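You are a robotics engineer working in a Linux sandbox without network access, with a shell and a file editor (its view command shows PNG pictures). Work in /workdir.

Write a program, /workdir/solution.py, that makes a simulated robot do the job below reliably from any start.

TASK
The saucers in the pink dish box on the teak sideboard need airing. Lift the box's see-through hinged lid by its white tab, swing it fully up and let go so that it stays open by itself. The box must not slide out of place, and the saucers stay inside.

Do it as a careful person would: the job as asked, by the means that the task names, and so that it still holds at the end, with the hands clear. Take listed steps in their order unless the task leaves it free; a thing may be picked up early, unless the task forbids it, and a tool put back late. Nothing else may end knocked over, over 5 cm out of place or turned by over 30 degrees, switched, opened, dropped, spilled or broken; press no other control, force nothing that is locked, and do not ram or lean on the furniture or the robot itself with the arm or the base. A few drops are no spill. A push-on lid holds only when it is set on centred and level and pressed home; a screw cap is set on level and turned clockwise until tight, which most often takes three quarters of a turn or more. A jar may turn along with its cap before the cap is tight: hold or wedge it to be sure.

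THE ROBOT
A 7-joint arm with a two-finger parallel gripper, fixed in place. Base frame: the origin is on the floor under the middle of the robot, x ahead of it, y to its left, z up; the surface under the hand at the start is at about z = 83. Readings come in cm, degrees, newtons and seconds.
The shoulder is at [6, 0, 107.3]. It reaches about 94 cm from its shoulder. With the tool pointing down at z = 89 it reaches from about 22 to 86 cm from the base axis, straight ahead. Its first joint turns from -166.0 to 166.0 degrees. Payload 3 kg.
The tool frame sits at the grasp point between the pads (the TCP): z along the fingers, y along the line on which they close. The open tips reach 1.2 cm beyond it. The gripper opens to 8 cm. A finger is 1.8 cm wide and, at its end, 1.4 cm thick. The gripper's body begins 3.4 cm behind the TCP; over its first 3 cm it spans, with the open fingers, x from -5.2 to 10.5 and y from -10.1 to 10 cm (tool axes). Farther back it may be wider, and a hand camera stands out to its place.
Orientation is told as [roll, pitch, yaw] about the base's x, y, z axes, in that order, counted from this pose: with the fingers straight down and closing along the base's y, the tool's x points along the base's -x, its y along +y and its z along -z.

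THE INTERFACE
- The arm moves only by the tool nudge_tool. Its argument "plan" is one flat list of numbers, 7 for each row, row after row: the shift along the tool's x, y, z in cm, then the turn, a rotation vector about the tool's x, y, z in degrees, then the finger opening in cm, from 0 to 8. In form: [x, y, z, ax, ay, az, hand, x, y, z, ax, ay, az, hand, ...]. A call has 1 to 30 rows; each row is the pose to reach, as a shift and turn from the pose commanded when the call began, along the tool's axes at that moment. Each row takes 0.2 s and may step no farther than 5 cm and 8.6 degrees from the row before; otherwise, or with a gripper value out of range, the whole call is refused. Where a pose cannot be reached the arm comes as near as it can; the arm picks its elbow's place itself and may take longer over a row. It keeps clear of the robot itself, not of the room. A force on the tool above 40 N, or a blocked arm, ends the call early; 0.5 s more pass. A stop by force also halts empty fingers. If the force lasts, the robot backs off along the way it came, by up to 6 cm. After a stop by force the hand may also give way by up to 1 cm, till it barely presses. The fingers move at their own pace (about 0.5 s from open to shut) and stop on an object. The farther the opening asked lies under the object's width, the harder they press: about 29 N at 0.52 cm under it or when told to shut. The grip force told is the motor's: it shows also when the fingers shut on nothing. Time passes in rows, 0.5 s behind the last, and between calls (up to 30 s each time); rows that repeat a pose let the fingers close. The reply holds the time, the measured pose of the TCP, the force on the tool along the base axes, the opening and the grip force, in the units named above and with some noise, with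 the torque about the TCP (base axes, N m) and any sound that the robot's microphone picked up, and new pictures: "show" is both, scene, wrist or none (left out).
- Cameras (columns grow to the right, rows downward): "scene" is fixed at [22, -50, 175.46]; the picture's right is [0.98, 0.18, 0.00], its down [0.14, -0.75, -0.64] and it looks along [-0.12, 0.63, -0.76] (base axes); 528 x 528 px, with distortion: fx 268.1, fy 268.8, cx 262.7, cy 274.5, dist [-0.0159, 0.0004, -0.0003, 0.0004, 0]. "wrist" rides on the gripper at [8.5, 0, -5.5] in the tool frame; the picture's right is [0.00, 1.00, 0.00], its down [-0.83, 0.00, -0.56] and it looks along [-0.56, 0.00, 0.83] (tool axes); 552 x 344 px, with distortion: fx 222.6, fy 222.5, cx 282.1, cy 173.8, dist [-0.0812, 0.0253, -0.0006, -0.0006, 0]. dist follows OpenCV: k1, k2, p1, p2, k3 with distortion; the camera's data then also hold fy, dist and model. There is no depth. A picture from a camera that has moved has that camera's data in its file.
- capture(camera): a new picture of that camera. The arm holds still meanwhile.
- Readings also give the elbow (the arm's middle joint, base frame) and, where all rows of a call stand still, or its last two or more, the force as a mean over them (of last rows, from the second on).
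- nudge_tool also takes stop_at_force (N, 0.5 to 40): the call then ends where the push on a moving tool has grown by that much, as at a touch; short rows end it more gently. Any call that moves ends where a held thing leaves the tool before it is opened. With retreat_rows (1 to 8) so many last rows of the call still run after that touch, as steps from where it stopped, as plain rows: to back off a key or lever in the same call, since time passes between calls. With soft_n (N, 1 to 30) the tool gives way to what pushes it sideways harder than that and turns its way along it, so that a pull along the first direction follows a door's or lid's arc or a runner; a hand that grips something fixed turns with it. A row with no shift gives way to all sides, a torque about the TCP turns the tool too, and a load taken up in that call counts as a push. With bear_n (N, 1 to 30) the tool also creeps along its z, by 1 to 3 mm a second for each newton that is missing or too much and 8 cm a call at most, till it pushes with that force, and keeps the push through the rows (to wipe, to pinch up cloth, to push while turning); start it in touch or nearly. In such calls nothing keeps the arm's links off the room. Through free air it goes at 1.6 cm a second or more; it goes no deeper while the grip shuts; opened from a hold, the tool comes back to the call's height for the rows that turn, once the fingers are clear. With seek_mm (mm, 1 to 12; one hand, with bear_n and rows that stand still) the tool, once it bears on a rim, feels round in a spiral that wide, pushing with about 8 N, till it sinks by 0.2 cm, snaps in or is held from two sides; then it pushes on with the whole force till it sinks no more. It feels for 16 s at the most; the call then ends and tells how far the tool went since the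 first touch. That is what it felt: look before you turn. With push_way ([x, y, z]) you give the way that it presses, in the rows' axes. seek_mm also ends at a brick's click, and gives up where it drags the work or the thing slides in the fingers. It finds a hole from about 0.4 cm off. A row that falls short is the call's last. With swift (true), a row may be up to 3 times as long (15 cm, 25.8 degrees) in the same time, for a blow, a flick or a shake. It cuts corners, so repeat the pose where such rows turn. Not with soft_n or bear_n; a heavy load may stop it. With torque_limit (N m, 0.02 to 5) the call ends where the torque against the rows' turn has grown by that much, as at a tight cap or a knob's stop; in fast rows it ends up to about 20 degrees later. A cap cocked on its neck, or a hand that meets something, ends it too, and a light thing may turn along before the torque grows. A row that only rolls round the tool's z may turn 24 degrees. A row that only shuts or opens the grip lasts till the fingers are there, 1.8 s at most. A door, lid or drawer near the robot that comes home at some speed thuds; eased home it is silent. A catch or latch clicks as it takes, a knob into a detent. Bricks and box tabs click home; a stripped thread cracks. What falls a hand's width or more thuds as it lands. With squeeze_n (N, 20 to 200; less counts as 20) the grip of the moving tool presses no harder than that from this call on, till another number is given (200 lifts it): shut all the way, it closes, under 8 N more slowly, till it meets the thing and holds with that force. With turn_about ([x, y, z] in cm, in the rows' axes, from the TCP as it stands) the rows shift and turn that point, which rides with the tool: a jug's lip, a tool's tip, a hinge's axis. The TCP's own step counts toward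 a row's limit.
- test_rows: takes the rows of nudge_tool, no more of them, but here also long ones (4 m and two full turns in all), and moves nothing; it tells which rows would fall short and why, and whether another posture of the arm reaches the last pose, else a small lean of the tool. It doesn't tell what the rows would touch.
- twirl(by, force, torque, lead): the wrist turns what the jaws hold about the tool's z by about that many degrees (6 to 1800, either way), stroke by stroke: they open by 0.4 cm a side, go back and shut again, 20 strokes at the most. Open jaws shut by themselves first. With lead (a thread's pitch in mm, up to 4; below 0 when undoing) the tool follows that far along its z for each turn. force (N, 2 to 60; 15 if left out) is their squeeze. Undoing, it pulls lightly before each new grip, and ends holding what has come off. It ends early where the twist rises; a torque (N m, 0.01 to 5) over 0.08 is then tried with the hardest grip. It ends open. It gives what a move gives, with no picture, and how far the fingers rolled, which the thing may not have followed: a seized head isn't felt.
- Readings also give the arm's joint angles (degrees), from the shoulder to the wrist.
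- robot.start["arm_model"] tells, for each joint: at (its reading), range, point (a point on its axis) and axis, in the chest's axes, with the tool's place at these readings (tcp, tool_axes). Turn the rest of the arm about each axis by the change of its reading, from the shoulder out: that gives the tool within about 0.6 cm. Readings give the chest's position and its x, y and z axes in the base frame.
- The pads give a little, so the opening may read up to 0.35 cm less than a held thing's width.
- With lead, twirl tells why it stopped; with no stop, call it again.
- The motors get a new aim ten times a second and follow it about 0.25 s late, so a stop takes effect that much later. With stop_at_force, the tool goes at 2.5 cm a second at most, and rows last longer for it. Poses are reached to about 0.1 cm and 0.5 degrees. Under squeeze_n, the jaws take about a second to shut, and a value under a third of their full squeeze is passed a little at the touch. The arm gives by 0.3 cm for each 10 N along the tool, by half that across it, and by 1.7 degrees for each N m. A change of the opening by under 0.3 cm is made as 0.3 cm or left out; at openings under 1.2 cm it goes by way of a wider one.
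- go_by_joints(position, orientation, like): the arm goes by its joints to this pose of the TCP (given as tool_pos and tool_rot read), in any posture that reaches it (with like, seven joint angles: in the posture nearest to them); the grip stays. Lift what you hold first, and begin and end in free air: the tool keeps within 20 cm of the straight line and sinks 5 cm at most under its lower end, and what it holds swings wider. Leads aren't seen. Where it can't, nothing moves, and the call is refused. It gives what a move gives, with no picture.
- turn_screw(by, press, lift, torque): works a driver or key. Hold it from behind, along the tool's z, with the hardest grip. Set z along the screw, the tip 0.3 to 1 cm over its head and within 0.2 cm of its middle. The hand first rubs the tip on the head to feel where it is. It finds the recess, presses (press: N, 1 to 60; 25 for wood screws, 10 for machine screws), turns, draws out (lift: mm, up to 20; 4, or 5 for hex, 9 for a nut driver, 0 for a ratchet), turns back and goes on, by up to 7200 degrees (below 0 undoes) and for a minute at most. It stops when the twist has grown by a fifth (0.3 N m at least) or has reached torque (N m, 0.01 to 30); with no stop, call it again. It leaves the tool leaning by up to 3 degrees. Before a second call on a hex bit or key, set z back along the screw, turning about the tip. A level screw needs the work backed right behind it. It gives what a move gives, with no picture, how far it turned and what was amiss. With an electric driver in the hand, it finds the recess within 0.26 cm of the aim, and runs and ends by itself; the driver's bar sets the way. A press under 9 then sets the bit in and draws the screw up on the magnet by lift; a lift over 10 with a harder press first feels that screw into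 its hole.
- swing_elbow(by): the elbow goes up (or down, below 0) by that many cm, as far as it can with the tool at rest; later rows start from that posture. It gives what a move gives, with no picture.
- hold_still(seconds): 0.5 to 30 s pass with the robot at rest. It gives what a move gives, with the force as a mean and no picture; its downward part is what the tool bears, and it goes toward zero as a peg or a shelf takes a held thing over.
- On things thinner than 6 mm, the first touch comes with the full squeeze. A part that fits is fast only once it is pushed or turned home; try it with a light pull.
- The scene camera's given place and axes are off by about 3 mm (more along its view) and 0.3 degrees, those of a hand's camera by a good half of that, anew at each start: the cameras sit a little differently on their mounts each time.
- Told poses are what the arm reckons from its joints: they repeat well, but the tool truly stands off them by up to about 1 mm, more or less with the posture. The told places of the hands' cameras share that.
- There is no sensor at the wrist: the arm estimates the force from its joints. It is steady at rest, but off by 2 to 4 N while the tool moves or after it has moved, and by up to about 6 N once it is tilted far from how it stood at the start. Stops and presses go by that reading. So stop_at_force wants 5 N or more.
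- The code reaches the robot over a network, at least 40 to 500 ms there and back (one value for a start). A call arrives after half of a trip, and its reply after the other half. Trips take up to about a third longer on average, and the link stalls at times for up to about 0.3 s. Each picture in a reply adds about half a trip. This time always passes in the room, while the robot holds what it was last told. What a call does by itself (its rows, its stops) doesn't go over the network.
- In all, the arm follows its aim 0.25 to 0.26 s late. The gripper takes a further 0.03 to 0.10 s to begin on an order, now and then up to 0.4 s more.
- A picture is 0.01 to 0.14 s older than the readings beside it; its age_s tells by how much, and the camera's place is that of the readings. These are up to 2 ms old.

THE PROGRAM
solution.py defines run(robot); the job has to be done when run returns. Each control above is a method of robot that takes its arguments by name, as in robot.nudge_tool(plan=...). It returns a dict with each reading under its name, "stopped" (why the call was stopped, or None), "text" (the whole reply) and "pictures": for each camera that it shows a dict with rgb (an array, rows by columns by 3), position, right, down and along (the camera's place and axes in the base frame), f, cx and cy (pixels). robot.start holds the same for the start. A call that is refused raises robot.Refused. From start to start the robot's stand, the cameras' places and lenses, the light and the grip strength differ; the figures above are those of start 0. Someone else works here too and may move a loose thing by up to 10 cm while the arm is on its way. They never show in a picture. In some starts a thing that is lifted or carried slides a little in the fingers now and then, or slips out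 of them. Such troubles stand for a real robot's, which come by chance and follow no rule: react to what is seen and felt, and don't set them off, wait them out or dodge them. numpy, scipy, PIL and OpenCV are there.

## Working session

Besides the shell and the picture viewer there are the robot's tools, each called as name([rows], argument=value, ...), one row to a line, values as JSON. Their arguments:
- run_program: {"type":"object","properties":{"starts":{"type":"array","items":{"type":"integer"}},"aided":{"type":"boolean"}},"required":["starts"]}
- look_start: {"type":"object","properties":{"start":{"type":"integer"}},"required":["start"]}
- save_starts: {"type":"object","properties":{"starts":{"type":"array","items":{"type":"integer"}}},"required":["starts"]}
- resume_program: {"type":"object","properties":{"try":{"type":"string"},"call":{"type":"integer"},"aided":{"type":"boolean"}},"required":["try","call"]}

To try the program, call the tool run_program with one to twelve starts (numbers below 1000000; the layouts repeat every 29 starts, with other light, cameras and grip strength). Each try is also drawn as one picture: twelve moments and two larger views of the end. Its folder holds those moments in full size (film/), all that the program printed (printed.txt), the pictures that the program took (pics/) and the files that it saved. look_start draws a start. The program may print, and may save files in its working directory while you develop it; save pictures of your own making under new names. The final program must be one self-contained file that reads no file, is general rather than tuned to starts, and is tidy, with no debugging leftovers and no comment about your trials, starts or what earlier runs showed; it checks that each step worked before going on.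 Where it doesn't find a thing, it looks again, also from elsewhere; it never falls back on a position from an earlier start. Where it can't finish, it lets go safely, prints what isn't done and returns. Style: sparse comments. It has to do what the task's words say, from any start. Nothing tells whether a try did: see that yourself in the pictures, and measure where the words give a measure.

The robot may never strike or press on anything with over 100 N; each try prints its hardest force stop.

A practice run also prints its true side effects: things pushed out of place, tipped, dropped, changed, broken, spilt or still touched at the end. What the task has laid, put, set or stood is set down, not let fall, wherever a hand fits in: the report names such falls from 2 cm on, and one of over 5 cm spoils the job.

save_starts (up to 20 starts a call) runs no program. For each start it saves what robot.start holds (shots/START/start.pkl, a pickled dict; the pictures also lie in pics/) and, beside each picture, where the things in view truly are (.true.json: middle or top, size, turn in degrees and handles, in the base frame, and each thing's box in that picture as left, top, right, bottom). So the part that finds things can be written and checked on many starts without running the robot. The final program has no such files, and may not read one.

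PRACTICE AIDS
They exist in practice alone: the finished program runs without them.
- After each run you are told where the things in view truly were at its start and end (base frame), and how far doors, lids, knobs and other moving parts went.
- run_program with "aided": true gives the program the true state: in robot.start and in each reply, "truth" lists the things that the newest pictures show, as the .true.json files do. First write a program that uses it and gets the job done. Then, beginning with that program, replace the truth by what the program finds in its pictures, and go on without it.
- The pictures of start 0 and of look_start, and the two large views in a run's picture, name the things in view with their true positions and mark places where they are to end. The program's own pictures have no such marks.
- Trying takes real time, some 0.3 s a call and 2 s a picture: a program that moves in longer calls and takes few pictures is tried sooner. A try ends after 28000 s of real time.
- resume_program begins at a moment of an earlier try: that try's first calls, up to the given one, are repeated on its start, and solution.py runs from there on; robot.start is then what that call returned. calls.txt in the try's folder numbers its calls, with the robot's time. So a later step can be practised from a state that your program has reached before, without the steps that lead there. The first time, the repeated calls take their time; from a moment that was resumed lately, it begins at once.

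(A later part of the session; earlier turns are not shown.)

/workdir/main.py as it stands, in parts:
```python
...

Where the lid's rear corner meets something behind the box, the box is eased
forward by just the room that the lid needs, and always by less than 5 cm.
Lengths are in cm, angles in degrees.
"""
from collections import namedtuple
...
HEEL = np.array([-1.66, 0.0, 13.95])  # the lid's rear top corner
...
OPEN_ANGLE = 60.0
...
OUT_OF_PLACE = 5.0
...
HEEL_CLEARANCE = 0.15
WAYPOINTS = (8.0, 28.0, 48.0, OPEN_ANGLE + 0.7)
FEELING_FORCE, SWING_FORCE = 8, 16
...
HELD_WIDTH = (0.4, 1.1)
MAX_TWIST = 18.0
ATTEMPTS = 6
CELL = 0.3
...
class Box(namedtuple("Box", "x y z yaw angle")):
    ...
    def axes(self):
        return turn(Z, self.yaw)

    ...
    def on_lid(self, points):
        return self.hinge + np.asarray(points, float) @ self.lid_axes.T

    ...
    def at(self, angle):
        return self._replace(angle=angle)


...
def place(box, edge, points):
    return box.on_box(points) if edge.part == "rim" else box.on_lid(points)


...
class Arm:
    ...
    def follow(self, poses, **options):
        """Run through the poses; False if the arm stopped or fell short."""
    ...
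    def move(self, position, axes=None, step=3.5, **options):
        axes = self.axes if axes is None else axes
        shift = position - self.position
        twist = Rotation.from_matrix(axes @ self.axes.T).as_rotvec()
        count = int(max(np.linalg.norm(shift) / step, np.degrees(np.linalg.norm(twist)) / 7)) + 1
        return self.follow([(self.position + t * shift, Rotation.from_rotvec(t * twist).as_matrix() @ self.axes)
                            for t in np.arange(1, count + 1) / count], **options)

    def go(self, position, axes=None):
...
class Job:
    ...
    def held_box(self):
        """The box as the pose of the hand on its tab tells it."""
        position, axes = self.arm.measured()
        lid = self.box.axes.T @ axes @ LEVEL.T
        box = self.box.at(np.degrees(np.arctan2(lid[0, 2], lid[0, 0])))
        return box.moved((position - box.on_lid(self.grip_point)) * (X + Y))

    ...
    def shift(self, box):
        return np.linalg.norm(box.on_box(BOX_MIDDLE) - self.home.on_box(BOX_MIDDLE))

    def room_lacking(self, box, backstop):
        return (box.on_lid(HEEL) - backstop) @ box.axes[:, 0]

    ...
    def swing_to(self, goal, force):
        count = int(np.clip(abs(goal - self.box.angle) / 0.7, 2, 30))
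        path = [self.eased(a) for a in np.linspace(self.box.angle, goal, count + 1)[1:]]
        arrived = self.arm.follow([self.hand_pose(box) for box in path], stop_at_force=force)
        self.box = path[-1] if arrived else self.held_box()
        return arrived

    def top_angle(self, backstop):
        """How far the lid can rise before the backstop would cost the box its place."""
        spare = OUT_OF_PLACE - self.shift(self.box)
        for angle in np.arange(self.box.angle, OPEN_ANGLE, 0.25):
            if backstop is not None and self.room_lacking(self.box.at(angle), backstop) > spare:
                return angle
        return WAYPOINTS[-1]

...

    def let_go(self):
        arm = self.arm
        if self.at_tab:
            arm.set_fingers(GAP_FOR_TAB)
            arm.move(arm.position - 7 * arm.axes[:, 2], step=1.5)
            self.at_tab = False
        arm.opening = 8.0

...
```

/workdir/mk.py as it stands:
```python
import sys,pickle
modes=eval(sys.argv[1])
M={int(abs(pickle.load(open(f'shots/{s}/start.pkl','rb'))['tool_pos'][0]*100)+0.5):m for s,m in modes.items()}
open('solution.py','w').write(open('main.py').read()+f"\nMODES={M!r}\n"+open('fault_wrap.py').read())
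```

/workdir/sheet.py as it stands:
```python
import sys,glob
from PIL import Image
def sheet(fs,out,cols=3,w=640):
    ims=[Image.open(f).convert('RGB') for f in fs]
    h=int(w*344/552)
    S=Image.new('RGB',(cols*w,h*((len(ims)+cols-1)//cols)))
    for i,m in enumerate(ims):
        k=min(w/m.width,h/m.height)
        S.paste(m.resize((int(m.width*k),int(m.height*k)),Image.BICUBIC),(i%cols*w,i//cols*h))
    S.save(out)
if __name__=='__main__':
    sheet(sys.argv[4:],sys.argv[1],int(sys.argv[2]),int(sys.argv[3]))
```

```bash
cd /workdir && python3 - <<'E'
s=open('main.py').read()
a=s.index('    def top_angle(self'); b=s.index('    def let_go(self):')
s=s[:a]+'''    def has_room(self, backstop):
        """Whether the lid can rise fully before this backstop with the box still in its place."""
        lacking = self.room_lacking(self.box.at(OPEN_ANGLE), backstop)
        return self.shift(self.box) + lacking < OUT_OF_PLACE

    def swing(self):
        """Swing the held lid up till its stop or a slip; False if it is blocked before."""
        last_stop = -np.inf
        while self.arm.holds_tab and self.box.angle < OPEN_ANGLE:
            goal = min(a for a in WAYPOINTS if a > self.box.angle + 0.3)
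            feeling = self.backstop is None and goal > WAYPOINTS[0]
            if self.swing_to(goal, FEELING_FORCE if feeling else SWING_FORCE) or not self.arm.holds_tab:
                continue
            if self.box.angle > OPEN_ANGLE - 1:
                break
            backstop = self.box.on_lid(HEEL) - HEEL_CLEARANCE * self.box.axes[:, 0]
            if self.backstop is None and self.has_room(backstop):
                self.backstop = backstop
            elif self.box.angle > last_stop + 2.5:  # the force estimate can jump: a block has to repeat
                last_stop = self.box.angle
            else:
                return False
        if self.box.angle > OPEN_ANGLE:
            self.swing_to(OPEN_ANGLE, SWING_FORCE)
        return True

'''+s[b:]
s=s.replace('''Where the lid's rear corner meets something behind the box, the box is eased
forward by just the room that the lid needs, and always by less than 5 cm.
''','''Where the lid's rear corner meets something behind the box, the box is eased
forward by just the room that the lid needs. If that would be 5 cm or more, the
box is left where it is and the lid is reported as blocked.
''')
open('main.py','w').write(s)
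E
python3 -m pyflakes main.py 2>&1 | head; awk 'length>110{print FILENAME": "FNR": "length}' main.py; python3 mk.py "{17:('move',(2,0,0)),4:('slip',20),7:('slip',45)}"
```

```text
python3.13: No module named pyflakes
main.py: 373: 112
```

run_program(starts=[17,4,7,155,42], aided=true)

```text
start 17: the program ran to its end; ended at 98 s after 45 calls; force stops 0; side effects: none; picture: runs/024_start17/film.png
truly, at the start (base frame, cm): pink dish box lid middle [36.7, 55.0, 105.4], turned to -0.0 degrees (shut 0.0, open 60.0); back blind slat middle [62.0, 36.9, 145.5], turned to 0.0 degrees (shut -2.0, open 70.0); back blind slat middle [62.0, 44.6, 145.5], turned to 0.0 degrees (shut -2.0, open 70.0); back blind slat middle [62.0, 29.3, 145.5], turned to 0.0 degrees (shut -2.0, open 70.0); back blind slat middle [62.0, 52.2, 145.5], turned to 0.0 degrees (shut -2.0, open 70.0); back blind slat middle [62.0, 21.6, 145.5], turned to 0.0 degrees (shut -2.0, open 70.0); back blind slat middle [62.0, 59.9, 145.5], turned to 0.0 degrees (shut -2.0, open 70.0); back blind slat middle [62.0, 14.0, 145.5], turned to 0.0 degrees (shut -2.0, open 70.0); back blind slat middle [62.0, 67.5, 145.5], turned to 0.0 degrees (shut -2.0, open 70.0); back blind slat middle [62.0, 6.4, 145.5], turned to 0.0 degrees (shut -2.0, open 70.0)
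truly, at the end (base frame, cm): pink dish box lid middle [45.0, 54.9, 111.4], turned to 32.5 degrees (shut 0.0, open 60.0)
truly, parts that move: pink dish box lid turns from 0 (shut) to 60 (open) degrees: -0 at the start, -0 to 32.5 on the way, 32.5 at the end; back blind slat turns from -2 (shut) to 70 (open) degrees: 0 at the start, 0 to 3.3 on the way, 3.3 at the end; back blind slat turns from -2 (shut) to 70 (open) degrees: 0 at the start, 0 to 3.3 on the way, 3.3 at the end; back blind slat turns from -2 (shut) to 70 (open) degrees: 0 at the start, 0 to 3.3 on the way, 3.3 at the end; back blind slat turns from -2 (shut) to 70 (open) degrees: 0 at the start, 0 to 3.3 on the way, 3.3 at the end; back blind slat turns from -2 (shut) to 70 (open) degrees: 0 at the start, 0 to 3.3 on the way, 3.3 at the end; back blind slat turns from -2 (shut) to 70 (open) degrees: 0 at the start, 0 to 3.3 on the way, 3.3 at the end; back blind slat turns from -2 (shut) to 70 (open) degrees: 0 at the start, 0 to 3.3 on the way, 3.3 at the end
mode ('move', (2, 0, 0))
moved to [([52.4, 55.1, 95.8], [-0.01, 1.0, 0.0])]
The lid stands at 32.8 degrees; the box has moved 0.7 cm.
Not done: the lid is not fully up, as it is blocked.

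start 4: the program ran to its end; ended at 76 s after 42 calls; force stops 0; side effects: none; picture: runs/024_start4/film.png
truly, at the start (base frame, cm): pink dish box lid middle [36.7, 55.0, 105.4], turned to -0.0 degrees (shut 0.0, open 60.0); back blind slat middle [62.0, 44.6, 145.5], turned to 0.0 degrees (shut -2.0, open 70.0); back blind slat middle [62.0, 52.2, 145.5], turned to 0.0 degrees (shut -2.0, open 70.0); back blind slat middle [62.0, 36.9, 145.5], turned to 0.0 degrees (shut -2.0, open 70.0); back blind slat middle [62.0, 59.9, 145.5], turned to 0.0 degrees (shut -2.0, open 70.0); back blind slat middle [62.0, 29.3, 145.5], turned to 0.0 degrees (shut -2.0, open 70.0); back blind slat middle [62.0, 67.5, 145.5], turned to 0.0 degrees (shut -2.0, open 70.0)
truly, at the end (base frame, cm): pink dish box lid middle [47.6, 55.0, 112.7], turned to 60.0 degrees (shut 0.0, open 60.0)
truly, parts that move: pink dish box lid turns from 0 (shut) to 60 (open) degrees: -0 at the start, -0 to 60 on the way, 60 at the end; back blind slat turns from -2 (shut) to 70 (open) degrees: 0 at the start, 0 to 8 on the way, 8 at the end; back blind slat turns from -2 (shut) to 70 (open) degrees: 0 at the start, 0 to 8 on the way, 8 at the end; back blind slat turns from -2 (shut) to 70 (open) degrees: 0 at the start, 0 to 8 on the way, 8 at the end; back blind slat turns from -2 (shut) to 70 (open) degrees: 0 at the start, 0 to 8 on the way, 8 at the end; back blind slat turns from -2 (shut) to 70 (open) degrees: 0 at the start, 0 to 8 on the way, 8 at the end; back blind slat turns from -2 (shut) to 70 (open) degrees: 0 at the start, 0 to 8 on the way, 8 at the end; back blind slat turns from -2 (shut) to 70 (open) degrees: 0 at the start, 0 to 8 on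 the way, 8 at the end
mode ('slip', 20)
injected slip at 20
The lid stands at 59.8 degrees; the box has moved 4.3 cm.
Done: the lid stays fully up by itself.

start 7: the program ran to its end; ended at 80 s after 42 calls; force stops 0; side effects: none; picture: runs/024_start7/film.png
truly, at the start (base frame, cm): pink dish box lid middle [36.7, 55.0, 105.4], turned to -0.0 degrees (shut 0.0, open 60.0); back blind slat middle [62.0, 21.6, 145.5], turned to 0.0 degrees (shut -2.0, open 70.0); back blind slat middle [62.0, 29.3, 145.5], turned to 0.0 degrees (shut -2.0, open 70.0); back blind slat middle [62.0, 14.0, 145.5], turned to 0.0 degrees (shut -2.0, open 70.0); back blind slat middle [62.0, 36.9, 145.5], turned to 0.0 degrees (shut -2.0, open 70.0); back blind slat middle [62.0, 6.3, 145.5], turned to 0.0 degrees (shut -2.0, open 70.0); back blind slat middle [62.0, 44.6, 145.5], turned to 0.0 degrees (shut -2.0, open 70.0); back blind slat middle [62.0, -1.3, 145.5], turned to 0.0 degrees (shut -2.0, open 70.0); back blind slat middle [62.0, 52.2, 145.5], turned to 0.0 degrees (shut -2.0, open 70.0); first back window middle [77.9, 22.4, 140.7], turned to 0.0 degrees (shut 0.0, open 60.0); back blind slat middle [62.0, -9.0, 145.5], turned to 0.0 degrees (shut -2.0, open 70.0); back blind slat middle [62.0, 59.9, 145.5], turned to 0.0 degrees (shut -2.0, open 70.0)
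truly, at the end (base frame, cm): pink dish box lid middle [47.5, 55.0, 112.7], turned to 59.8 degrees (shut 0.0, open 60.0)
truly, parts that move: pink dish box lid turns from 0 (shut) to 60 (open) degrees: -0 at the start, -0 to 60 on the way, 59.8 at the end; back blind slat turns from -2 (shut) to 70 (open) degrees: 0 at the start, 0 to 3.2 on the way, 3.2 at the end; back blind slat turns from -2 (shut) to 70 (open) degrees: 0 at the start, 0 to 3.2 on the way, 3.2 at the end; back blind slat turns from -2 (shut) to 70 (open) degrees: 0 at the start, 0 to 0 on the way, 0 at the end; back blind slat turns from -2 (shut) to 70 (open) degrees: 0 at the start, 0 to 3.2 on the way, 3.2 at the end; back blind slat turns from -2 (shut) to 70 (open) degrees: 0 at the start, 0 to 0 on the way, 0 at the end; back blind slat turns from -2 (shut) to 70 (open) degrees: 0 at the start, 0 to 3.2 on the way, 3.2 at the end; back blind slat turns from -2 (shut) to 70 (open) degrees: 0 at the start, 0 to 0 on the way, 0 at the end
mode ('slip', 45)
injected slip at 45
The lid stands at 60.0 degrees; the box has moved 4.6 cm.
Done: the lid stays fully up by itself.

start 155: the program ran to its end; ended at 52 s after 26 calls; force stops 0; side effects: none; picture: runs/024_start155/film.png
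truly, at the start (base frame, cm): pink dish box lid middle [36.7, 55.0, 105.4], turned to -0.0 degrees (shut 0.0, open 60.0)
truly, at the end (base frame, cm): pink dish box lid middle [47.5, 55.2, 112.7], turned to 59.5 degrees (shut 0.0, open 60.0)
truly, parts that move: pink dish box lid turns from 0 (shut) to 60 (open) degrees: -0 at the start, -0 to 59.5 on the way, 59.5 at the end; back blind slat turns from -2 (shut) to 70 (open) degrees: 0 at the start, 0 to 7.2 on the way, 7.2 at the end; back blind slat turns from -2 (shut) to 70 (open) degrees: 0 at the start, 0 to 7.2 on the way, 7.2 at the end; back blind slat turns from -2 (shut) to 70 (open) degrees: 0 at the start, 0 to 7.2 on the way, 7.2 at the end; back blind slat turns from -2 (shut) to 70 (open) degrees: 0 at the start, 0 to 7.2 on the way, 7.2 at the end; back blind slat turns from -2 (shut) to 70 (open) degrees: 0 at the start, 0 to 7.2 on the way, 7.2 at the end; back blind slat turns from -2 (shut) to 70 (open) degrees: 0 at the start, 0 to 7.2 on the way, 7.2 at the end; back blind slat turns from -2 (shut) to 70 (open) degrees: 0 at the start, 0 to 7.2 on the way, 7.2 at the end
mode ('none', 0)
The lid stands at 59.4 degrees; the box has moved 4.3 cm.
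Done: the lid stays fully up by itself.

start 42: the program ran to its end; ended at 55 s after 26 calls; force stops 0; side effects: none; picture: runs/024_start42/film.png
truly, at the start (base frame, cm): pink dish box lid middle [36.7, 55.0, 105.4], turned to -0.0 degrees (shut 0.0, open 60.0)
truly, at the end (base frame, cm): pink dish box lid middle [47.5, 55.0, 112.7], turned to 59.8 degrees (shut 0.0, open 60.0)
truly, parts that move: pink dish box lid turns from 0 (shut) to 60 (open) degrees: -0 at the start, -0 to 60 on the way, 59.8 at the end; back blind slat turns from -2 (shut) to 70 (open) degrees: 0 at the start, 0 to 5.9 on the way, 5.9 at the end; back blind slat turns from -2 (shut) to 70 (open) degrees: 0 at the start, 0 to 5.9 on the way, 5.9 at the end; back blind slat turns from -2 (shut) to 70 (open) degrees: 0 at the start, 0 to 5.9 on the way, 5.9 at the end; back blind slat turns from -2 (shut) to 70 (open) degrees: 0 at the start, 0 to 5.9 on the way, 5.9 at the end; back blind slat turns from -2 (shut) to 70 (open) degrees: 0 at the start, 0 to 5.9 on the way, 5.9 at the end; back blind slat turns from -2 (shut) to 70 (open) degrees: 0 at the start, 0 to 5.9 on the way, 5.9 at the end; back blind slat turns from -2 (shut) to 70 (open) degrees: 0 at the start, 0 to 5.9 on the way, 5.9 at the end
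mode ('none', 0)
The lid stands at 60.0 degrees; the box has moved 4.5 cm.
Done: the lid stays fully up by itself.
```

```bash
cd /workdir && python3 - <<'E'
s=open('main.py').read()
s=s.replace('''        return self.follow([(self.position + t * shift, Rotation.from_rotvec(t * twist).as_matrix() @ self.axes)
                            for t in np.arange(1, count + 1) / count], **options)
''','''        poses = [(self.position + t * shift, Rotation.from_rotvec(t * twist).as_matrix() @ self.axes)
                 for t in np.arange(1, count + 1) / count]
        return self.follow(poses, **options)
''')
s=s.replace('''MAX_TWIST = 18.0
''','''MAX_TWIST = 18.0  # of the third joint
''')
open('main.py','w').write(s)
import ast
t=ast.parse(s)
names={n.id for n in ast.walk(t) if isinstance(n,ast.Name) and isinstance(n.ctx,ast.Load)}|{n.attr for n in ast.walk(t) if isinstance(n,ast.Attribute)}
defs={n.id for n in ast.walk(t) if isinstance(n,ast.Name) and isinstance(n.ctx,ast.Store)}|{n.name for n in ast.walk(t) if isinstance(n,(ast.FunctionDef,ast.ClassDef))}
print('unused:',defs-names)
E
cp main.py solution.py; grep -nE "open\(|truth|pickle|import os" solution.py; sed -n 1,60p solution.py
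```

```text
unused: {'_', '__init__', 'run'}
"""Open the pink dish box: pinch its white tab, swing the lid up to its stop, let go.

Where the lid's rear corner meets something behind the box, the box is eased
forward by just the room that the lid needs. If that would be 5 cm or more, the
box is left where it is and the lid is reported as blocked.
Lengths are in cm, angles in degrees.
"""
from collections import namedtuple
from contextlib import suppress

import cv2
import numpy as np
from scipy.optimize import least_squares
from scipy.spatial import ConvexHull
from scipy.spatial.transform import Rotation

X, Y, Z = np.eye(3)

# The box's shape, from the middle of its hinge: x to the rear, y along the hinge, z up.
TAB_FRONT, TAB_BACK, TAB_HALF, TAB_BOTTOM, TAB_TOP = -29.5, -27.0, 4.0, 0.3, 0.9
TAB = np.array([TAB_FRONT, 0.0, (TAB_BOTTOM + TAB_TOP) / 2])
RIM_FRONT, RIM_HALF, RIM_TOP = -28.1, 21.6, -0.3
LID_FRONT = -26.95
LID_SECTIONS = ((0.0, 13.3, 20.3), (14.6, 11.4, 18.2))  # height, half depth, half length
LID_CORNER_RADIUS = 3.0
HEEL = np.array([-1.66, 0.0, 13.95])  # the lid's rear top corner
BOX_MIDDLE = np.array([-13.7, 0.0, 0.0])
HINGE_HEIGHT = 12.8
OPEN_ANGLE = 60.0

SURFACE_Z = 83.0
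OPEN_ENOUGH = 58.0
OUT_OF_PLACE = 5.0
MAX_SHIFT = 4.6
HEEL_CLEARANCE = 0.15
WAYPOINTS = (8.0, 28.0, 48.0, OPEN_ANGLE + 0.7)
FEELING_FORCE, SWING_FORCE = 8, 16
FINGER_REACH = 1.2
GAP_FOR_TAB = 2.6
HELD_WIDTH = (0.4, 1.1)
MAX_TWIST = 18.0  # of the third joint
ATTEMPTS = 6
CELL = 0.3


def turn(axis, degrees):
    return Rotation.from_rotvec(np.radians(degrees) * axis).as_matrix()


DOWN = np.diag([-1.0, 1.0, -1.0])
DOWN_SIDEWAYS = turn(Z, 90) @ DOWN
LEVEL = turn(Y, -90) @ DOWN_SIDEWAYS

# Where the hand takes its pictures from, in the box's axes.
FRONT_VIEW = np.array([-39.0, -13.0, 37.0])
TOP_VIEW = np.array([-22.0, -12.0, 39.0])
ABOVE_TAB = (TAB + [-4.2, 0, 17], turn(Y, -10) @ DOWN_SIDEWAYS)
BEFORE_TAB = (TAB + [-8, 0, 7], turn(Y, -60) @ DOWN_SIDEWAYS)
VIEW_OFFSETS = np.array([[0.0, 0, 0], [3, -6, 2], [-3, 5, 0]])
DETOURS = np.array([[0.0, 0, 0], [3, -6, 2], [7, -2, 0], [9, -9, 4]])
```

run_program(starts=[2001,13458,27119,40444,58273,71930,104857,262147,399001,512345,777777,934211])

```text
start 2001: the program ran to its end; ended at 56 s after 27 calls; force stops 0; side effects: none; picture: runs/025_start2001/film.png
truly, at the start (base frame, cm): pink dish box lid middle [41.7, 50.0, 105.4], turned to -0.0 degrees (shut 0.0, open 60.0); back blind slat middle [67.0, 16.6, 145.5], turned to 0.0 degrees (shut -2.0, open 70.0); back blind slat middle [67.0, 9.0, 145.5], turned to 0.0 degrees (shut -2.0, open 70.0); back blind slat middle [67.0, 24.3, 145.5], turned to 0.0 degrees (shut -2.0, open 70.0); back blind slat middle [67.0, 1.3, 145.5], turned to 0.0 degrees (shut -2.0, open 70.0); back blind slat middle [67.0, 31.9, 145.5], turned to 0.0 degrees (shut -2.0, open 70.0); back blind slat middle [67.0, -6.3, 145.5], turned to 0.0 degrees (shut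 -2.0, open 70.0); back blind slat middle [67.0, 39.6, 145.5], turned to 0.0 degrees (shut -2.0, open 70.0); back blind slat middle [67.0, -14.0, 145.5], turned to 0.0 degrees (shut -2.0, open 70.0); first back window middle [82.9, 17.4, 140.7], turned to 0.0 degrees (shut 0.0, open 60.0); back blind slat middle [67.0, 47.2, 145.5], turned to 0.0 degrees (shut -2.0, open 70.0); back blind slat middle [67.0, -21.6, 145.5], turned to 0.0 degrees (shut -2.0, open 70.0)
truly, at the end (base frame, cm): pink dish box lid middle [52.8, 49.9, 112.7], turned to 59.4 degrees (shut 0.0, open 60.0)
truly, parts that move: pink dish box lid turns from 0 (shut) to 60 (open) degrees: -0 at the start, -0 to 59.5 on the way, 59.4 at the end; back blind slat turns from -2 (shut) to 70 (open) degrees: 0 at the start, 0 to 18.3 on the way, 18.3 at the end; back blind slat turns from -2 (shut) to 70 (open) degrees: 0 at the start, 0 to 0 on the way, 0 at the end; back blind slat turns from -2 (shut) to 70 (open) degrees: 0 at the start, 0 to 18.3 on the way, 18.3 at the end; back blind slat turns from -2 (shut) to 70 (open) degrees: 0 at the start, 0 to 0 on the way, 0 at the end; back blind slat turns from -2 (shut) to 70 (open) degrees: 0 at the start, 0 to 18.3 on the way, 18.3 at the end; back blind slat turns from -2 (shut) to 70 (open) degrees: 0 at the start, 0 to 0 on the way, 0 at the end; back blind slat turns from -2 (shut) to 70 (open) degrees: 0 at the start, 0 to 18.3 on the way, 18.3 at the end
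The lid stands at 60.0 degrees; the box has moved 4.0 cm.
Done: the lid stays fully up by itself.

start 13458: the program ran to its end; ended at 50 s after 27 calls; force stops 0; side effects: none; picture: runs/025_start13458/film.png
truly, at the start (base frame, cm): pink dish box lid middle [36.7, 50.0, 105.4], turned to -0.0 degrees (shut 0.0, open 60.0)
truly, at the end (base frame, cm): pink dish box lid middle [47.6, 50.0, 112.7], turned to 60.0 degrees (shut 0.0, open 60.0)
truly, parts that move: pink dish box lid turns from 0 (shut) to 60 (open) degrees: -0 at the start, -0 to 60 on the way, 60 at the end; back blind slat turns from -2 (shut) to 70 (open) degrees: 0 at the start, 0 to 8.6 on the way, 8.6 at the end; back blind slat turns from -2 (shut) to 70 (open) degrees: 0 at the start, 0 to 8.6 on the way, 8.6 at the end; back blind slat turns from -2 (shut) to 70 (open) degrees: 0 at the start, 0 to 8.6 on the way, 8.6 at the end; back blind slat turns from -2 (shut) to 70 (open) degrees: 0 at the start, 0 to 8.6 on the way, 8.6 at the end; back blind slat turns from -2 (shut) to 70 (open) degrees: 0 at the start, 0 to 8.6 on the way, 8.6 at the end; back blind slat turns from -2 (shut) to 70 (open) degrees: 0 at the start, 0 to 8.6 on the way, 8.6 at the end; back blind slat turns from -2 (shut) to 70 (open) degrees: 0 at the start, 0 to 8.6 on the way, 8.6 at the end
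The lid stands at 60.0 degrees; the box has moved 4.3 cm.
Done: the lid stays fully up by itself.

start 27119: the program ran to its end; ended at 58 s after 27 calls; force stops 0; side effects: none; picture: runs/025_start27119/film.png
truly, at the start (base frame, cm): pink dish box lid middle [36.7, 55.0, 105.4], turned to -0.0 degrees (shut 0.0, open 60.0)
truly, at the end (base frame, cm): pink dish box lid middle [47.6, 55.1, 112.7], turned to 60.0 degrees (shut 0.0, open 60.0)
truly, parts that move: pink dish box lid turns from 0 (shut) to 60 (open) degrees: -0 at the start, -0 to 60 on the way, 60 at the end; back blind slat turns from -2 (shut) to 70 (open) degrees: 0 at the start, 0 to 5.2 on the way, 5.2 at the end; back blind slat turns from -2 (shut) to 70 (open) degrees: 0 at the start, 0 to 5.2 on the way, 5.2 at the end; back blind slat turns from -2 (shut) to 70 (open) degrees: 0 at the start, 0 to 5.2 on the way, 5.2 at the end; back blind slat turns from -2 (shut) to 70 (open) degrees: 0 at the start, 0 to 5.2 on the way, 5.2 at the end; back blind slat turns from -2 (shut) to 70 (open) degrees: 0 at the start, 0 to 5.2 on the way, 5.2 at the end; back blind slat turns from -2 (shut) to 70 (open) degrees: 0 at the start, 0 to 5.2 on the way, 5.2 at the end; back blind slat turns from -2 (shut) to 70 (open) degrees: 0 at the start, 0 to 5.2 on the way, 5.2 at the end
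The lid stands at 60.0 degrees; the box has moved 4.5 cm.
Done: the lid stays fully up by itself.

start 40444: the program ran to its end; ended at 82 s after 36 calls; force stops 0; side effects: none; picture: runs/025_start40444/film.png
truly, at the start (base frame, cm): pink dish box lid middle [36.7, 50.0, 105.4], turned to -0.0 degrees (shut 0.0, open 60.0); back blind slat middle [62.0, 16.6, 145.5], turned to 0.0 degrees (shut -2.0, open 70.0); back blind slat middle [62.0, 24.3, 145.5], turned to 0.0 degrees (shut -2.0, open 70.0); back blind slat middle [62.0, 9.0, 145.5], turned to 0.0 degrees (shut -2.0, open 70.0); back blind slat middle [62.0, 31.9, 145.5], turned to 0.0 degrees (shut -2.0, open 70.0); back blind slat middle [62.0, 1.3, 145.5], turned to 0.0 degrees (shut -2.0, open 70.0); back blind slat middle [62.0, 39.6, 145.5], turned to 0.0 degrees (shut -2.0, open 70.0); first back window middle [77.9, 17.4, 140.7], turned to 0.0 degrees (shut 0.0, open 60.0); back blind slat middle [62.0, -6.3, 145.5], turned to 0.0 degrees (shut -2.0, open 70.0); back blind slat middle [62.0, 47.2, 145.5], turned to 0.0 degrees (shut -2.0, open 70.0); back blind slat middle [62.0, -14.0, 145.5], turned to 0.0 degrees (shut -2.0, open 70.0); back blind slat middle [62.0, 54.9, 145.5], turned to 0.0 degrees (shut -2.0, open 70.0); back blind slat middle [62.0, -21.6, 145.5], turned to 0.0 degrees (shut -2.0, open 70.0); back blind slat middle [62.0, 62.5, 145.5], turned to 0.0 degrees (shut -2.0, open 70.0)
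truly, at the end (base frame, cm): pink dish box lid middle [47.7, 50.1, 112.7], turned to 59.9 degrees (shut 0.0, open 60.0)
truly, parts that move: pink dish box lid turns from 0 (shut) to 60 (open) degrees: -0 at the start, -0 to 60 on the way, 59.9 at the end; back blind slat turns from -2 (shut) to 70 (open) degrees: 0 at the start, 0 to 13.4 on the way, 13.4 at the end; back blind slat turns from -2 (shut) to 70 (open) degrees: 0 at the start, 0 to 13.4 on the way, 13.4 at the end; back blind slat turns from -2 (shut) to 70 (open) degrees: 0 at the start, 0 to 0 on the way, 0 at the end; back blind slat turns from -2 (shut) to 70 (open) degrees: 0 at the start, 0 to 13.4 on the way, 13.4 at the end; back blind slat turns from -2 (shut) to 70 (open) degrees: 0 at the start, 0 to 0 on the way, 0 at the end; back blind slat turns from -2 (shut) to 70 (open) degrees: 0 at the start, 0 to 13.4 on the way, 13.4 at the end; first back window turns from 0 (shut) to 60 (open) degrees: 0 at the start, 0 to 0 on the way, 0 at the end
The lid stands at 59.4 degrees; the box has moved 4.1 cm.
Done: the lid stays fully up by itself.

start 58273: the program ran to its end; ended at 52 s after 27 calls; force stops 0; side effects: none; picture: runs/025_start58273/film.png
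truly, at the start (base frame, cm): pink dish box lid middle [41.7, 50.0, 105.4], turned to -0.0 degrees (shut 0.0, open 60.0)
truly, at the end (base frame, cm): pink dish box lid middle [52.6, 50.0, 112.7], turned to 59.3 degrees (shut 0.0, open 60.0)
truly, parts that move: pink dish box lid turns from 0 (shut) to 60 (open) degrees: -0 at the start, -0 to 59.4 on the way, 59.3 at the end; back blind slat turns from -2 (shut) to 70 (open) degrees: 0 at the start, 0 to 12.3 on the way, 12.3 at the end; back blind slat turns from -2 (shut) to 70 (open) degrees: 0 at the start, 0 to 12.3 on the way, 12.3 at the end; back blind slat turns from -2 (shut) to 70 (open) degrees: 0 at the start, 0 to 12.3 on the way, 12.3 at the end; back blind slat turns from -2 (shut) to 70 (open) degrees: 0 at the start, 0 to 12.3 on the way, 12.3 at the end; back blind slat turns from -2 (shut) to 70 (open) degrees: 0 at the start, 0 to 12.3 on the way, 12.3 at the end; back blind slat turns from -2 (shut) to 70 (open) degrees: 0 at the start, 0 to 12.3 on the way, 12.3 at the end; back blind slat turns from -2 (shut) to 70 (open) degrees: 0 at the start, 0 to 12.3 on the way, 12.3 at the end
The lid stands at 59.5 degrees; the box has moved 4.2 cm.
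Done: the lid stays fully up by itself.

start 71930: the program ran to its end; ended at 52 s after 26 calls; force stops 0; side effects: none; picture: runs/025_start71930/film.png
truly, at the start (base frame, cm): pink dish box lid middle [36.7, 55.0, 105.4], turned to -0.0 degrees (shut 0.0, open 60.0)
truly, at the end (base frame, cm): pink dish box lid middle [48.0, 54.7, 112.7], turned to 58.6 degrees (shut 0.0, open 60.0)
truly, parts that move: pink dish box lid turns from 0 (shut) to 60 (open) degrees: -0 at the start, -0 to 59 on the way, 58.6 at the end; back blind slat turns from -2 (shut) to 70 (open) degrees: 0 at the start, 0 to 27.2 on the way, 27.2 at the end; back blind slat turns from -2 (shut) to 70 (open) degrees: 0 at the start, 0 to 27.2 on the way, 27.2 at the end; back blind slat turns from -2 (shut) to 70 (open) degrees: 0 at the start, 0 to 27.2 on the way, 27.2 at the end; back blind slat turns from -2 (shut) to 70 (open) degrees: 0 at the start, 0 to 27.2 on the way, 27.2 at the end; back blind slat turns from -2 (shut) to 70 (open) degrees: 0 at the start, 0 to 27.2 on the way, 27.2 at the end; back blind slat turns from -2 (shut) to 70 (open) degrees: 0 at the start, 0 to 27.2 on the way, 27.2 at the end; back blind slat turns from -2 (shut) to 70 (open) degrees: 0 at the start, 0 to 27.2 on the way, 27.2 at the end
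The lid stands at 58.9 degrees; the box has moved 3.6 cm.
Done: the lid stays fully up by itself.

start 104857: the program ran to its end; ended at 52 s after 27 calls; force stops 0; side effects: none; picture: runs/025_start104857/film.png
truly, at the start (base frame, cm): pink dish box lid middle [36.7, 50.0, 105.4], turned to -0.0 degrees (shut 0.0, open 60.0); back blind slat middle [62.0, 31.9, 145.5], turned to 0.0 degrees (shut -2.0, open 70.0); back blind slat middle [62.0, 24.3, 145.5], turned to 0.0 degrees (shut -2.0, open 70.0); back blind slat middle [62.0, 39.6, 145.5], turned to 0.0 degrees (shut -2.0, open 70.0); back blind slat middle [62.0, 16.6, 145.5], turned to 0.0 degrees (shut -2.0, open 70.0); back blind slat middle [62.0, 47.2, 145.5], turned to 0.0 degrees (shut -2.0, open 70.0); back blind slat middle [62.0, 9.0, 145.5], turned to 0.0 degrees (shut -2.0, open 70.0); back blind slat middle [62.0, 54.9, 145.5], turned to 0.0 degrees (shut -2.0, open 70.0)
truly, at the end (base frame, cm): pink dish box lid middle [47.7, 49.9, 112.7], turned to 59.8 degrees (shut 0.0, open 60.0)
truly, parts that move: pink dish box lid turns from 0 (shut) to 60 (open) degrees: -0 at the start, -0 to 59.8 on the way, 59.8 at the end; back blind slat turns from -2 (shut) to 70 (open) degrees: 0 at the start, 0 to 10.2 on the way, 10.2 at the end; back blind slat turns from -2 (shut) to 70 (open) degrees: 0 at the start, 0 to 10.2 on the way, 10.2 at the end; back blind slat turns from -2 (shut) to 70 (open) degrees: 0 at the start, 0 to 10.2 on the way, 10.2 at the end; back blind slat turns from -2 (shut) to 70 (open) degrees: 0 at the start, 0 to 10.2 on the way, 10.2 at the end; back blind slat turns from -2 (shut) to 70 (open) degrees: 0 at the start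, 0 to 10.2 on the way, 10.2 at the end; back blind slat turns from -2 (shut) to 70 (open) degrees: 0 at the start, 0 to 0 on the way, 0 at the end; back blind slat turns from -2 (shut) to 70 (open) degrees: 0 at the start, 0 to 10.2 on the way, 10.2 at the end
The lid stands at 59.7 degrees; the box has moved 4.1 cm.
Done: the lid stays fully up by itself.

start 262147: the program ran to its end; ended at 50 s after 27 calls; force stops 0; side effects: none; picture: runs/025_start262147/film.png
truly, at the start (base frame, cm): pink dish box lid middle [36.7, 50.0, 105.4], turned to -0.0 degrees (shut 0.0, open 60.0)
truly, at the end (base frame, cm): pink dish box lid middle [47.5, 50.0, 112.7], turned to 59.0 degrees (shut 0.0, open 60.0)
truly, parts that move: pink dish box lid turns from 0 (shut) to 60 (open) degrees: -0 at the start, -0 to 59.7 on the way, 59 at the end; back blind slat turns from -2 (shut) to 70 (open) degrees: 0 at the start, 0 to 11.4 on the way, 11.4 at the end; back blind slat turns from -2 (shut) to 70 (open) degrees: 0 at the start, 0 to 11.4 on the way, 11.4 at the end; back blind slat turns from -2 (shut) to 70 (open) degrees: 0 at the start, 0 to 11.4 on the way, 11.4 at the end; back blind slat turns from -2 (shut) to 70 (open) degrees: 0 at the start, 0 to 11.4 on the way, 11.4 at the end; back blind slat turns from -2 (shut) to 70 (open) degrees: 0 at the start, 0 to 11.4 on the way, 11.4 at the end; back blind slat turns from -2 (shut) to 70 (open) degrees: 0 at the start, 0 to 0 on the way, 0 at the end; back blind slat turns from -2 (shut) to 70 (open) degrees: 0 at the start, 0 to 11.4 on the way, 11.4 at the end
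The lid stands at 58.7 degrees; the box has moved 4.1 cm.
Done: the lid stays fully up by itself.

start 399001: the program ran to its end; ended at 56 s after 27 calls; force stops 0; side effects: none; picture: runs/025_start399001/film.png
truly, at the start (base frame, cm): pink dish box lid middle [36.7, 55.0, 105.4], turned to -0.0 degrees (shut 0.0, open 60.0); back blind slat middle [62.0, 36.9, 145.5], turned to 0.0 degrees (shut -2.0, open 70.0); back blind slat middle [62.0, 44.6, 145.5], turned to 0.0 degrees (shut -2.0, open 70.0); back blind slat middle [62.0, 29.3, 145.5], turned to 0.0 degrees (shut -2.0, open 70.0); back blind slat middle [62.0, 52.2, 145.5], turned to 0.0 degrees (shut -2.0, open 70.0); back blind slat middle [62.0, 21.6, 145.5], turned to 0.0 degrees (shut -2.0, open 70.0)
truly, at the end (base frame, cm): pink dish box lid middle [47.6, 55.0, 112.7], turned to 60.0 degrees (shut 0.0, open 60.0)
truly, parts that move: pink dish box lid turns from 0 (shut) to 60 (open) degrees: -0 at the start, -0 to 60 on the way, 60 at the end; back blind slat turns from -2 (shut) to 70 (open) degrees: 0 at the start, 0 to 4 on the way, 4 at the end; back blind slat turns from -2 (shut) to 70 (open) degrees: 0 at the start, 0 to 4 on the way, 4 at the end; back blind slat turns from -2 (shut) to 70 (open) degrees: 0 at the start, 0 to 4 on the way, 4 at the end; back blind slat turns from -2 (shut) to 70 (open) degrees: 0 at the start, 0 to 4 on the way, 4 at the end; back blind slat turns from -2 (shut) to 70 (open) degrees: 0 at the start, 0 to 4 on the way, 4 at the end; back blind slat turns from -2 (shut) to 70 (open) degrees: 0 at the start, 0 to 4 on the way, 4 at the end; back blind slat turns from -2 (shut) to 70 (open) degrees: 0 at the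 start, 0 to 4 on the way, 4 at the end
The lid stands at 59.9 degrees; the box has moved 4.4 cm.
Done: the lid stays fully up by itself.

start 512345: the program ran to its end; ended at 50 s after 27 calls; force stops 0; side effects: none; picture: runs/025_start512345/film.png
truly, at the start (base frame, cm): pink dish box lid middle [36.7, 50.0, 105.4], turned to -0.0 degrees (shut 0.0, open 60.0)
truly, at the end (base frame, cm): pink dish box lid middle [47.5, 50.0, 112.7], turned to 60.0 degrees (shut 0.0, open 60.0)
truly, parts that move: pink dish box lid turns from 0 (shut) to 60 (open) degrees: -0 at the start, -0 to 60 on the way, 60 at the end; back blind slat turns from -2 (shut) to 70 (open) degrees: 0 at the start, 0 to 3.9 on the way, 3.9 at the end; back blind slat turns from -2 (shut) to 70 (open) degrees: 0 at the start, 0 to 3.9 on the way, 3.9 at the end; back blind slat turns from -2 (shut) to 70 (open) degrees: 0 at the start, 0 to 3.9 on the way, 3.9 at the end; back blind slat turns from -2 (shut) to 70 (open) degrees: 0 at the start, 0 to 3.9 on the way, 3.9 at the end; back blind slat turns from -2 (shut) to 70 (open) degrees: 0 at the start, 0 to 3.9 on the way, 3.9 at the end; back blind slat turns from -2 (shut) to 70 (open) degrees: 0 at the start, 0 to 3.9 on the way, 3.9 at the end; back blind slat turns from -2 (shut) to 70 (open) degrees: 0 at the start, 0 to 3.9 on the way, 3.9 at the end
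The lid stands at 60.0 degrees; the box has moved 4.5 cm.
Done: the lid stays fully up by itself.

start 777777: the program ran to its end; ended at 50 s after 27 calls; force stops 0; side effects: none; picture: runs/025_start777777/film.png
truly, at the start (base frame, cm): pink dish box lid middle [36.7, 50.0, 105.4], turned to -0.0 degrees (shut 0.0, open 60.0)
truly, at the end (base frame, cm): pink dish box lid middle [47.7, 50.0, 112.7], turned to 60.0 degrees (shut 0.0, open 60.0)
truly, parts that move: pink dish box lid turns from 0 (shut) to 60 (open) degrees: -0 at the start, -0 to 60 on the way, 60 at the end; back blind slat turns from -2 (shut) to 70 (open) degrees: 0 at the start, 0 to 12.5 on the way, 12.5 at the end; back blind slat turns from -2 (shut) to 70 (open) degrees: 0 at the start, 0 to 12.5 on the way, 12.5 at the end; back blind slat turns from -2 (shut) to 70 (open) degrees: 0 at the start, 0 to 12.5 on the way, 12.5 at the end; back blind slat turns from -2 (shut) to 70 (open) degrees: 0 at the start, 0 to 12.5 on the way, 12.5 at the end; back blind slat turns from -2 (shut) to 70 (open) degrees: 0 at the start, 0 to 12.5 on the way, 12.5 at the end; back blind slat turns from -2 (shut) to 70 (open) degrees: 0 at the start, 0 to 12.5 on the way, 12.5 at the end; back blind slat turns from -2 (shut) to 70 (open) degrees: 0 at the start, 0 to 12.5 on the way, 12.5 at the end
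The lid stands at 60.0 degrees; the box has moved 4.2 cm.
Done: the lid stays fully up by itself.

start 934211: the program ran to its end; ended at 50 s after 27 calls; force stops 0; side effects: none; picture: runs/025_start934211/film.png
truly, at the start (base frame, cm): pink dish box lid middle [36.7, 50.0, 105.4], turned to -0.0 degrees (shut 0.0, open 60.0)
truly, at the end (base frame, cm): pink dish box lid middle [47.6, 50.0, 112.7], turned to 60.0 degrees (shut 0.0, open 60.0)
truly, parts that move: pink dish box lid turns from 0 (shut) to 60 (open) degrees: -0 at the start, -0 to 60 on the way, 60 at the end; back blind slat turns from -2 (shut) to 70 (open) degrees: 0 at the start, 0 to 9 on the way, 9 at the end; back blind slat turns from -2 (shut) to 70 (open) degrees: 0 at the start, 0 to 9 on the way, 9 at the end; back blind slat turns from -2 (shut) to 70 (open) degrees: 0 at the start, 0 to 9 on the way, 9 at the end; back blind slat turns from -2 (shut) to 70 (open) degrees: 0 at the start, 0 to 9 on the way, 9 at the end; back blind slat turns from -2 (shut) to 70 (open) degrees: 0 at the start, 0 to 9 on the way, 9 at the end; back blind slat turns from -2 (shut) to 70 (open) degrees: 0 at the start, 0 to 9 on the way, 9 at the end; back blind slat turns from -2 (shut) to 70 (open) degrees: 0 at the start, 0 to 9 on the way, 9 at the end
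The lid stands at 59.9 degrees; the box has moved 4.4 cm.
Done: the lid stays fully up by itself.
```

```bash
cd /workdir && cp main.py v2_ok.py
cat > truth_wrap.py <<'E'


_run = run
class _Log:
    def __init__(self, robot):
        self.r = robot; self.start = robot.start; self.Refused = robot.Refused; self.job = None
    def capture(self, **k):
        return self.r.capture(**k)
    def go_by_joints(self, **k):
        return self.r.go_by_joints(**k)
    def nudge_tool(self, **k):
        holding = k["plan"][6] == 0
        r = self.r.nudge_tool(**k, **({"show": "both"} if holding else {}))
        if holding:
            tr = r.get("truth", [])
            lid = [(t["pivot"], t["now"], t["axis"][0]) for t in tr if "lid" in t["name"]][:1]
            sl = max([t["now"] for t in tr if "slat" in t["name"]], default=None)
            job = _JOB[0]; keep = job.arm.reply; job.arm.reply = r
            hb = job.held_box(); job.arm.reply = keep
            with open("log.txt", "a") as f:
                print(len(k["plan"]) // 7, k.get("stop_at_force"), "hand", np.round(hb[:3], 2), round(hb.angle, 1), "heel", round(hb.on_lid(HEEL)[0], 2), "F", r["ft_force"], "T", r["torque"][1], "g", r["finger_force"], "TRUE", lid, sl, (r["stopped"] or "")[:18], file=f)
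        return r
_JOB = []
_init = Job.__init__
def _i(self, robot):
    _init(self, robot); _JOB.append(self)
Job.__init__ = _i
def run(robot):
    _run(_Log(robot))
E
cat main.py truth_wrap.py > solution.py; cat runs/025_start40444/calls.txt | head -24 | tr '\n' ';'; python3 sheet.py /tmp/s.png 3 520 $(ls runs/025_start40444/pics/*wrist.png | head -9)
```

```text
1 3.8 s nudge_tool;2 7.3 s nudge_tool;3 8.5 s nudge_tool;4 8.9 s capture;5 12.2 s nudge_tool;6 12.6 s capture;7 17.0 s nudge_tool;8 19.3 s nudge_tool;9 19.7 s capture;10 22.7 s nudge_tool;11 23.1 s capture;12 26.5 s nudge_tool;13 26.9 s capture;14 29.5 s nudge_tool;15 30.0 s capture;16 33.6 s nudge_tool;17 35.9 s nudge_tool;18 36.3 s capture;19 39.3 s nudge_tool;20 39.7 s capture;21 41.9 s nudge_tool;22 44.6 s nudge_tool;23 45.9 s nudge_tool;24 49.0 s nudge_tool;
```

run_program(starts=[71930,2001,262147,512345], aided=true)

```text
start 71930: the program ran to its end; ended at 52 s after 26 calls; force stops 0; side effects: none; picture: runs/026_start71930/film.png
truly, at the start (base frame, cm): pink dish box lid middle [36.7, 55.0, 105.4], turned to -0.0 degrees (shut 0.0, open 60.0)
truly, at the end (base frame, cm): pink dish box lid middle [47.9, 54.7, 112.7], turned to 59.4 degrees (shut 0.0, open 60.0)
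truly, parts that move: pink dish box lid turns from 0 (shut) to 60 (open) degrees: -0 at the start, -0 to 59.7 on the way, 59.4 at the end; back blind slat turns from -2 (shut) to 70 (open) degrees: 0 at the start, 0 to 20.9 on the way, 20.9 at the end; back blind slat turns from -2 (shut) to 70 (open) degrees: 0 at the start, 0 to 20.9 on the way, 20.9 at the end; back blind slat turns from -2 (shut) to 70 (open) degrees: 0 at the start, 0 to 20.9 on the way, 20.9 at the end; back blind slat turns from -2 (shut) to 70 (open) degrees: 0 at the start, 0 to 20.9 on the way, 20.9 at the end; back blind slat turns from -2 (shut) to 70 (open) degrees: 0 at the start, 0 to 20.9 on the way, 20.9 at the end; back blind slat turns from -2 (shut) to 70 (open) degrees: 0 at the start, 0 to 20.9 on the way, 20.9 at the end; back blind slat turns from -2 (shut) to 70 (open) degrees: 0 at the start, 0 to 20.9 on the way, 20.9 at the end
The lid stands at 59.7 degrees; the box has moved 4.0 cm.
Done: the lid stays fully up by itself.

start 2001: the program ran to its end; ended at 55 s after 27 calls; force stops 0; side effects: none; picture: runs/026_start2001/film.png
truly, at the start (base frame, cm): pink dish box lid middle [41.7, 50.0, 105.4], turned to -0.0 degrees (shut 0.0, open 60.0); back blind slat middle [67.0, 16.6, 145.5], turned to 0.0 degrees (shut -2.0, open 70.0); back blind slat middle [67.0, 9.0, 145.5], turned to 0.0 degrees (shut -2.0, open 70.0); back blind slat middle [67.0, 24.3, 145.5], turned to 0.0 degrees (shut -2.0, open 70.0); back blind slat middle [67.0, 1.3, 145.5], turned to 0.0 degrees (shut -2.0, open 70.0); back blind slat middle [67.0, 31.9, 145.5], turned to 0.0 degrees (shut -2.0, open 70.0); back blind slat middle [67.0, -6.3, 145.5],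 turned to 0.0 degrees (shut -2.0, open 70.0); back blind slat middle [67.0, 39.6, 145.5], turned to 0.0 degrees (shut -2.0, open 70.0); back blind slat middle [67.0, -14.0, 145.5], turned to 0.0 degrees (shut -2.0, open 70.0); first back window middle [82.9, 17.4, 140.7], turned to 0.0 degrees (shut 0.0, open 60.0); back blind slat middle [67.0, 47.2, 145.5], turned to 0.0 degrees (shut -2.0, open 70.0); back blind slat middle [67.0, -21.6, 145.5], turned to 0.0 degrees (shut -2.0, open 70.0)
truly, at the end (base frame, cm): pink dish box lid middle [52.7, 50.0, 112.7], turned to 59.9 degrees (shut 0.0, open 60.0)
truly, parts that move: pink dish box lid turns from 0 (shut) to 60 (open) degrees: -0 at the start, -0 to 59.9 on the way, 59.9 at the end; back blind slat turns from -2 (shut) to 70 (open) degrees: 0 at the start, 0 to 10 on the way, 10 at the end; back blind slat turns from -2 (shut) to 70 (open) degrees: 0 at the start, 0 to 0 on the way, 0 at the end; back blind slat turns from -2 (shut) to 70 (open) degrees: 0 at the start, 0 to 10 on the way, 10 at the end; back blind slat turns from -2 (shut) to 70 (open) degrees: 0 at the start, 0 to 0 on the way, 0 at the end; back blind slat turns from -2 (shut) to 70 (open) degrees: 0 at the start, 0 to 10 on the way, 10 at the end; back blind slat turns from -2 (shut) to 70 (open) degrees: 0 at the start, 0 to 0 on the way, 0 at the end; back blind slat turns from -2 (shut) to 70 (open) degrees: 0 at the start, 0 to 10 on the way, 10 at the end
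The lid stands at 60.0 degrees; the box has moved 4.4 cm.
Done: the lid stays fully up by itself.

start 262147: the program ran to its end; ended at 51 s after 27 calls; force stops 0; side effects: none; picture: runs/026_start262147/film.png
truly, at the start (base frame, cm): pink dish box lid middle [36.7, 50.0, 105.4], turned to -0.0 degrees (shut 0.0, open 60.0)
truly, at the end (base frame, cm): pink dish box lid middle [47.7, 49.9, 112.7], turned to 59.6 degrees (shut 0.0, open 60.0)
truly, parts that move: pink dish box lid turns from 0 (shut) to 60 (open) degrees: -0 at the start, -0 to 59.6 on the way, 59.6 at the end; back blind slat turns from -2 (shut) to 70 (open) degrees: 0 at the start, 0 to 13.8 on the way, 13.8 at the end; back blind slat turns from -2 (shut) to 70 (open) degrees: 0 at the start, 0 to 13.8 on the way, 13.8 at the end; back blind slat turns from -2 (shut) to 70 (open) degrees: 0 at the start, 0 to 13.8 on the way, 13.8 at the end; back blind slat turns from -2 (shut) to 70 (open) degrees: 0 at the start, 0 to 13.8 on the way, 13.8 at the end; back blind slat turns from -2 (shut) to 70 (open) degrees: 0 at the start, 0 to 13.8 on the way, 13.8 at the end; back blind slat turns from -2 (shut) to 70 (open) degrees: 0 at the start, 0 to 13.8 on the way, 13.8 at the end; back blind slat turns from -2 (shut) to 70 (open) degrees: 0 at the start, 0 to 13.8 on the way, 13.8 at the end
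The lid stands at 59.3 degrees; the box has moved 4.0 cm.
Done: the lid stays fully up by itself.

start 512345: the program ran to its end; ended at 50 s after 27 calls; force stops 0; side effects: none; picture: runs/026_start512345/film.png
truly, at the start (base frame, cm): pink dish box lid middle [36.7, 50.0, 105.4], turned to -0.0 degrees (shut 0.0, open 60.0)
truly, at the end (base frame, cm): pink dish box lid middle [47.8, 49.9, 112.7], turned to 60.0 degrees (shut 0.0, open 60.0)
truly, parts that move: pink dish box lid turns from 0 (shut) to 60 (open) degrees: -0 at the start, -0 to 60 on the way, 60 at the end; back blind slat turns from -2 (shut) to 70 (open) degrees: 0 at the start, 0 to 14.4 on the way, 14.4 at the end; back blind slat turns from -2 (shut) to 70 (open) degrees: 0 at the start, 0 to 14.4 on the way, 14.4 at the end; back blind slat turns from -2 (shut) to 70 (open) degrees: 0 at the start, 0 to 14.4 on the way, 14.4 at the end; back blind slat turns from -2 (shut) to 70 (open) degrees: 0 at the start, 0 to 14.4 on the way, 14.4 at the end; back blind slat turns from -2 (shut) to 70 (open) degrees: 0 at the start, 0 to 14.4 on the way, 14.4 at the end; back blind slat turns from -2 (shut) to 70 (open) degrees: 0 at the start, 0 to 14.4 on the way, 14.4 at the end; back blind slat turns from -2 (shut) to 70 (open) degrees: 0 at the start, 0 to 14.4 on the way, 14.4 at the end
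The lid stands at 60.0 degrees; the box has moved 4.2 cm.
Done: the lid stays fully up by itself.
```

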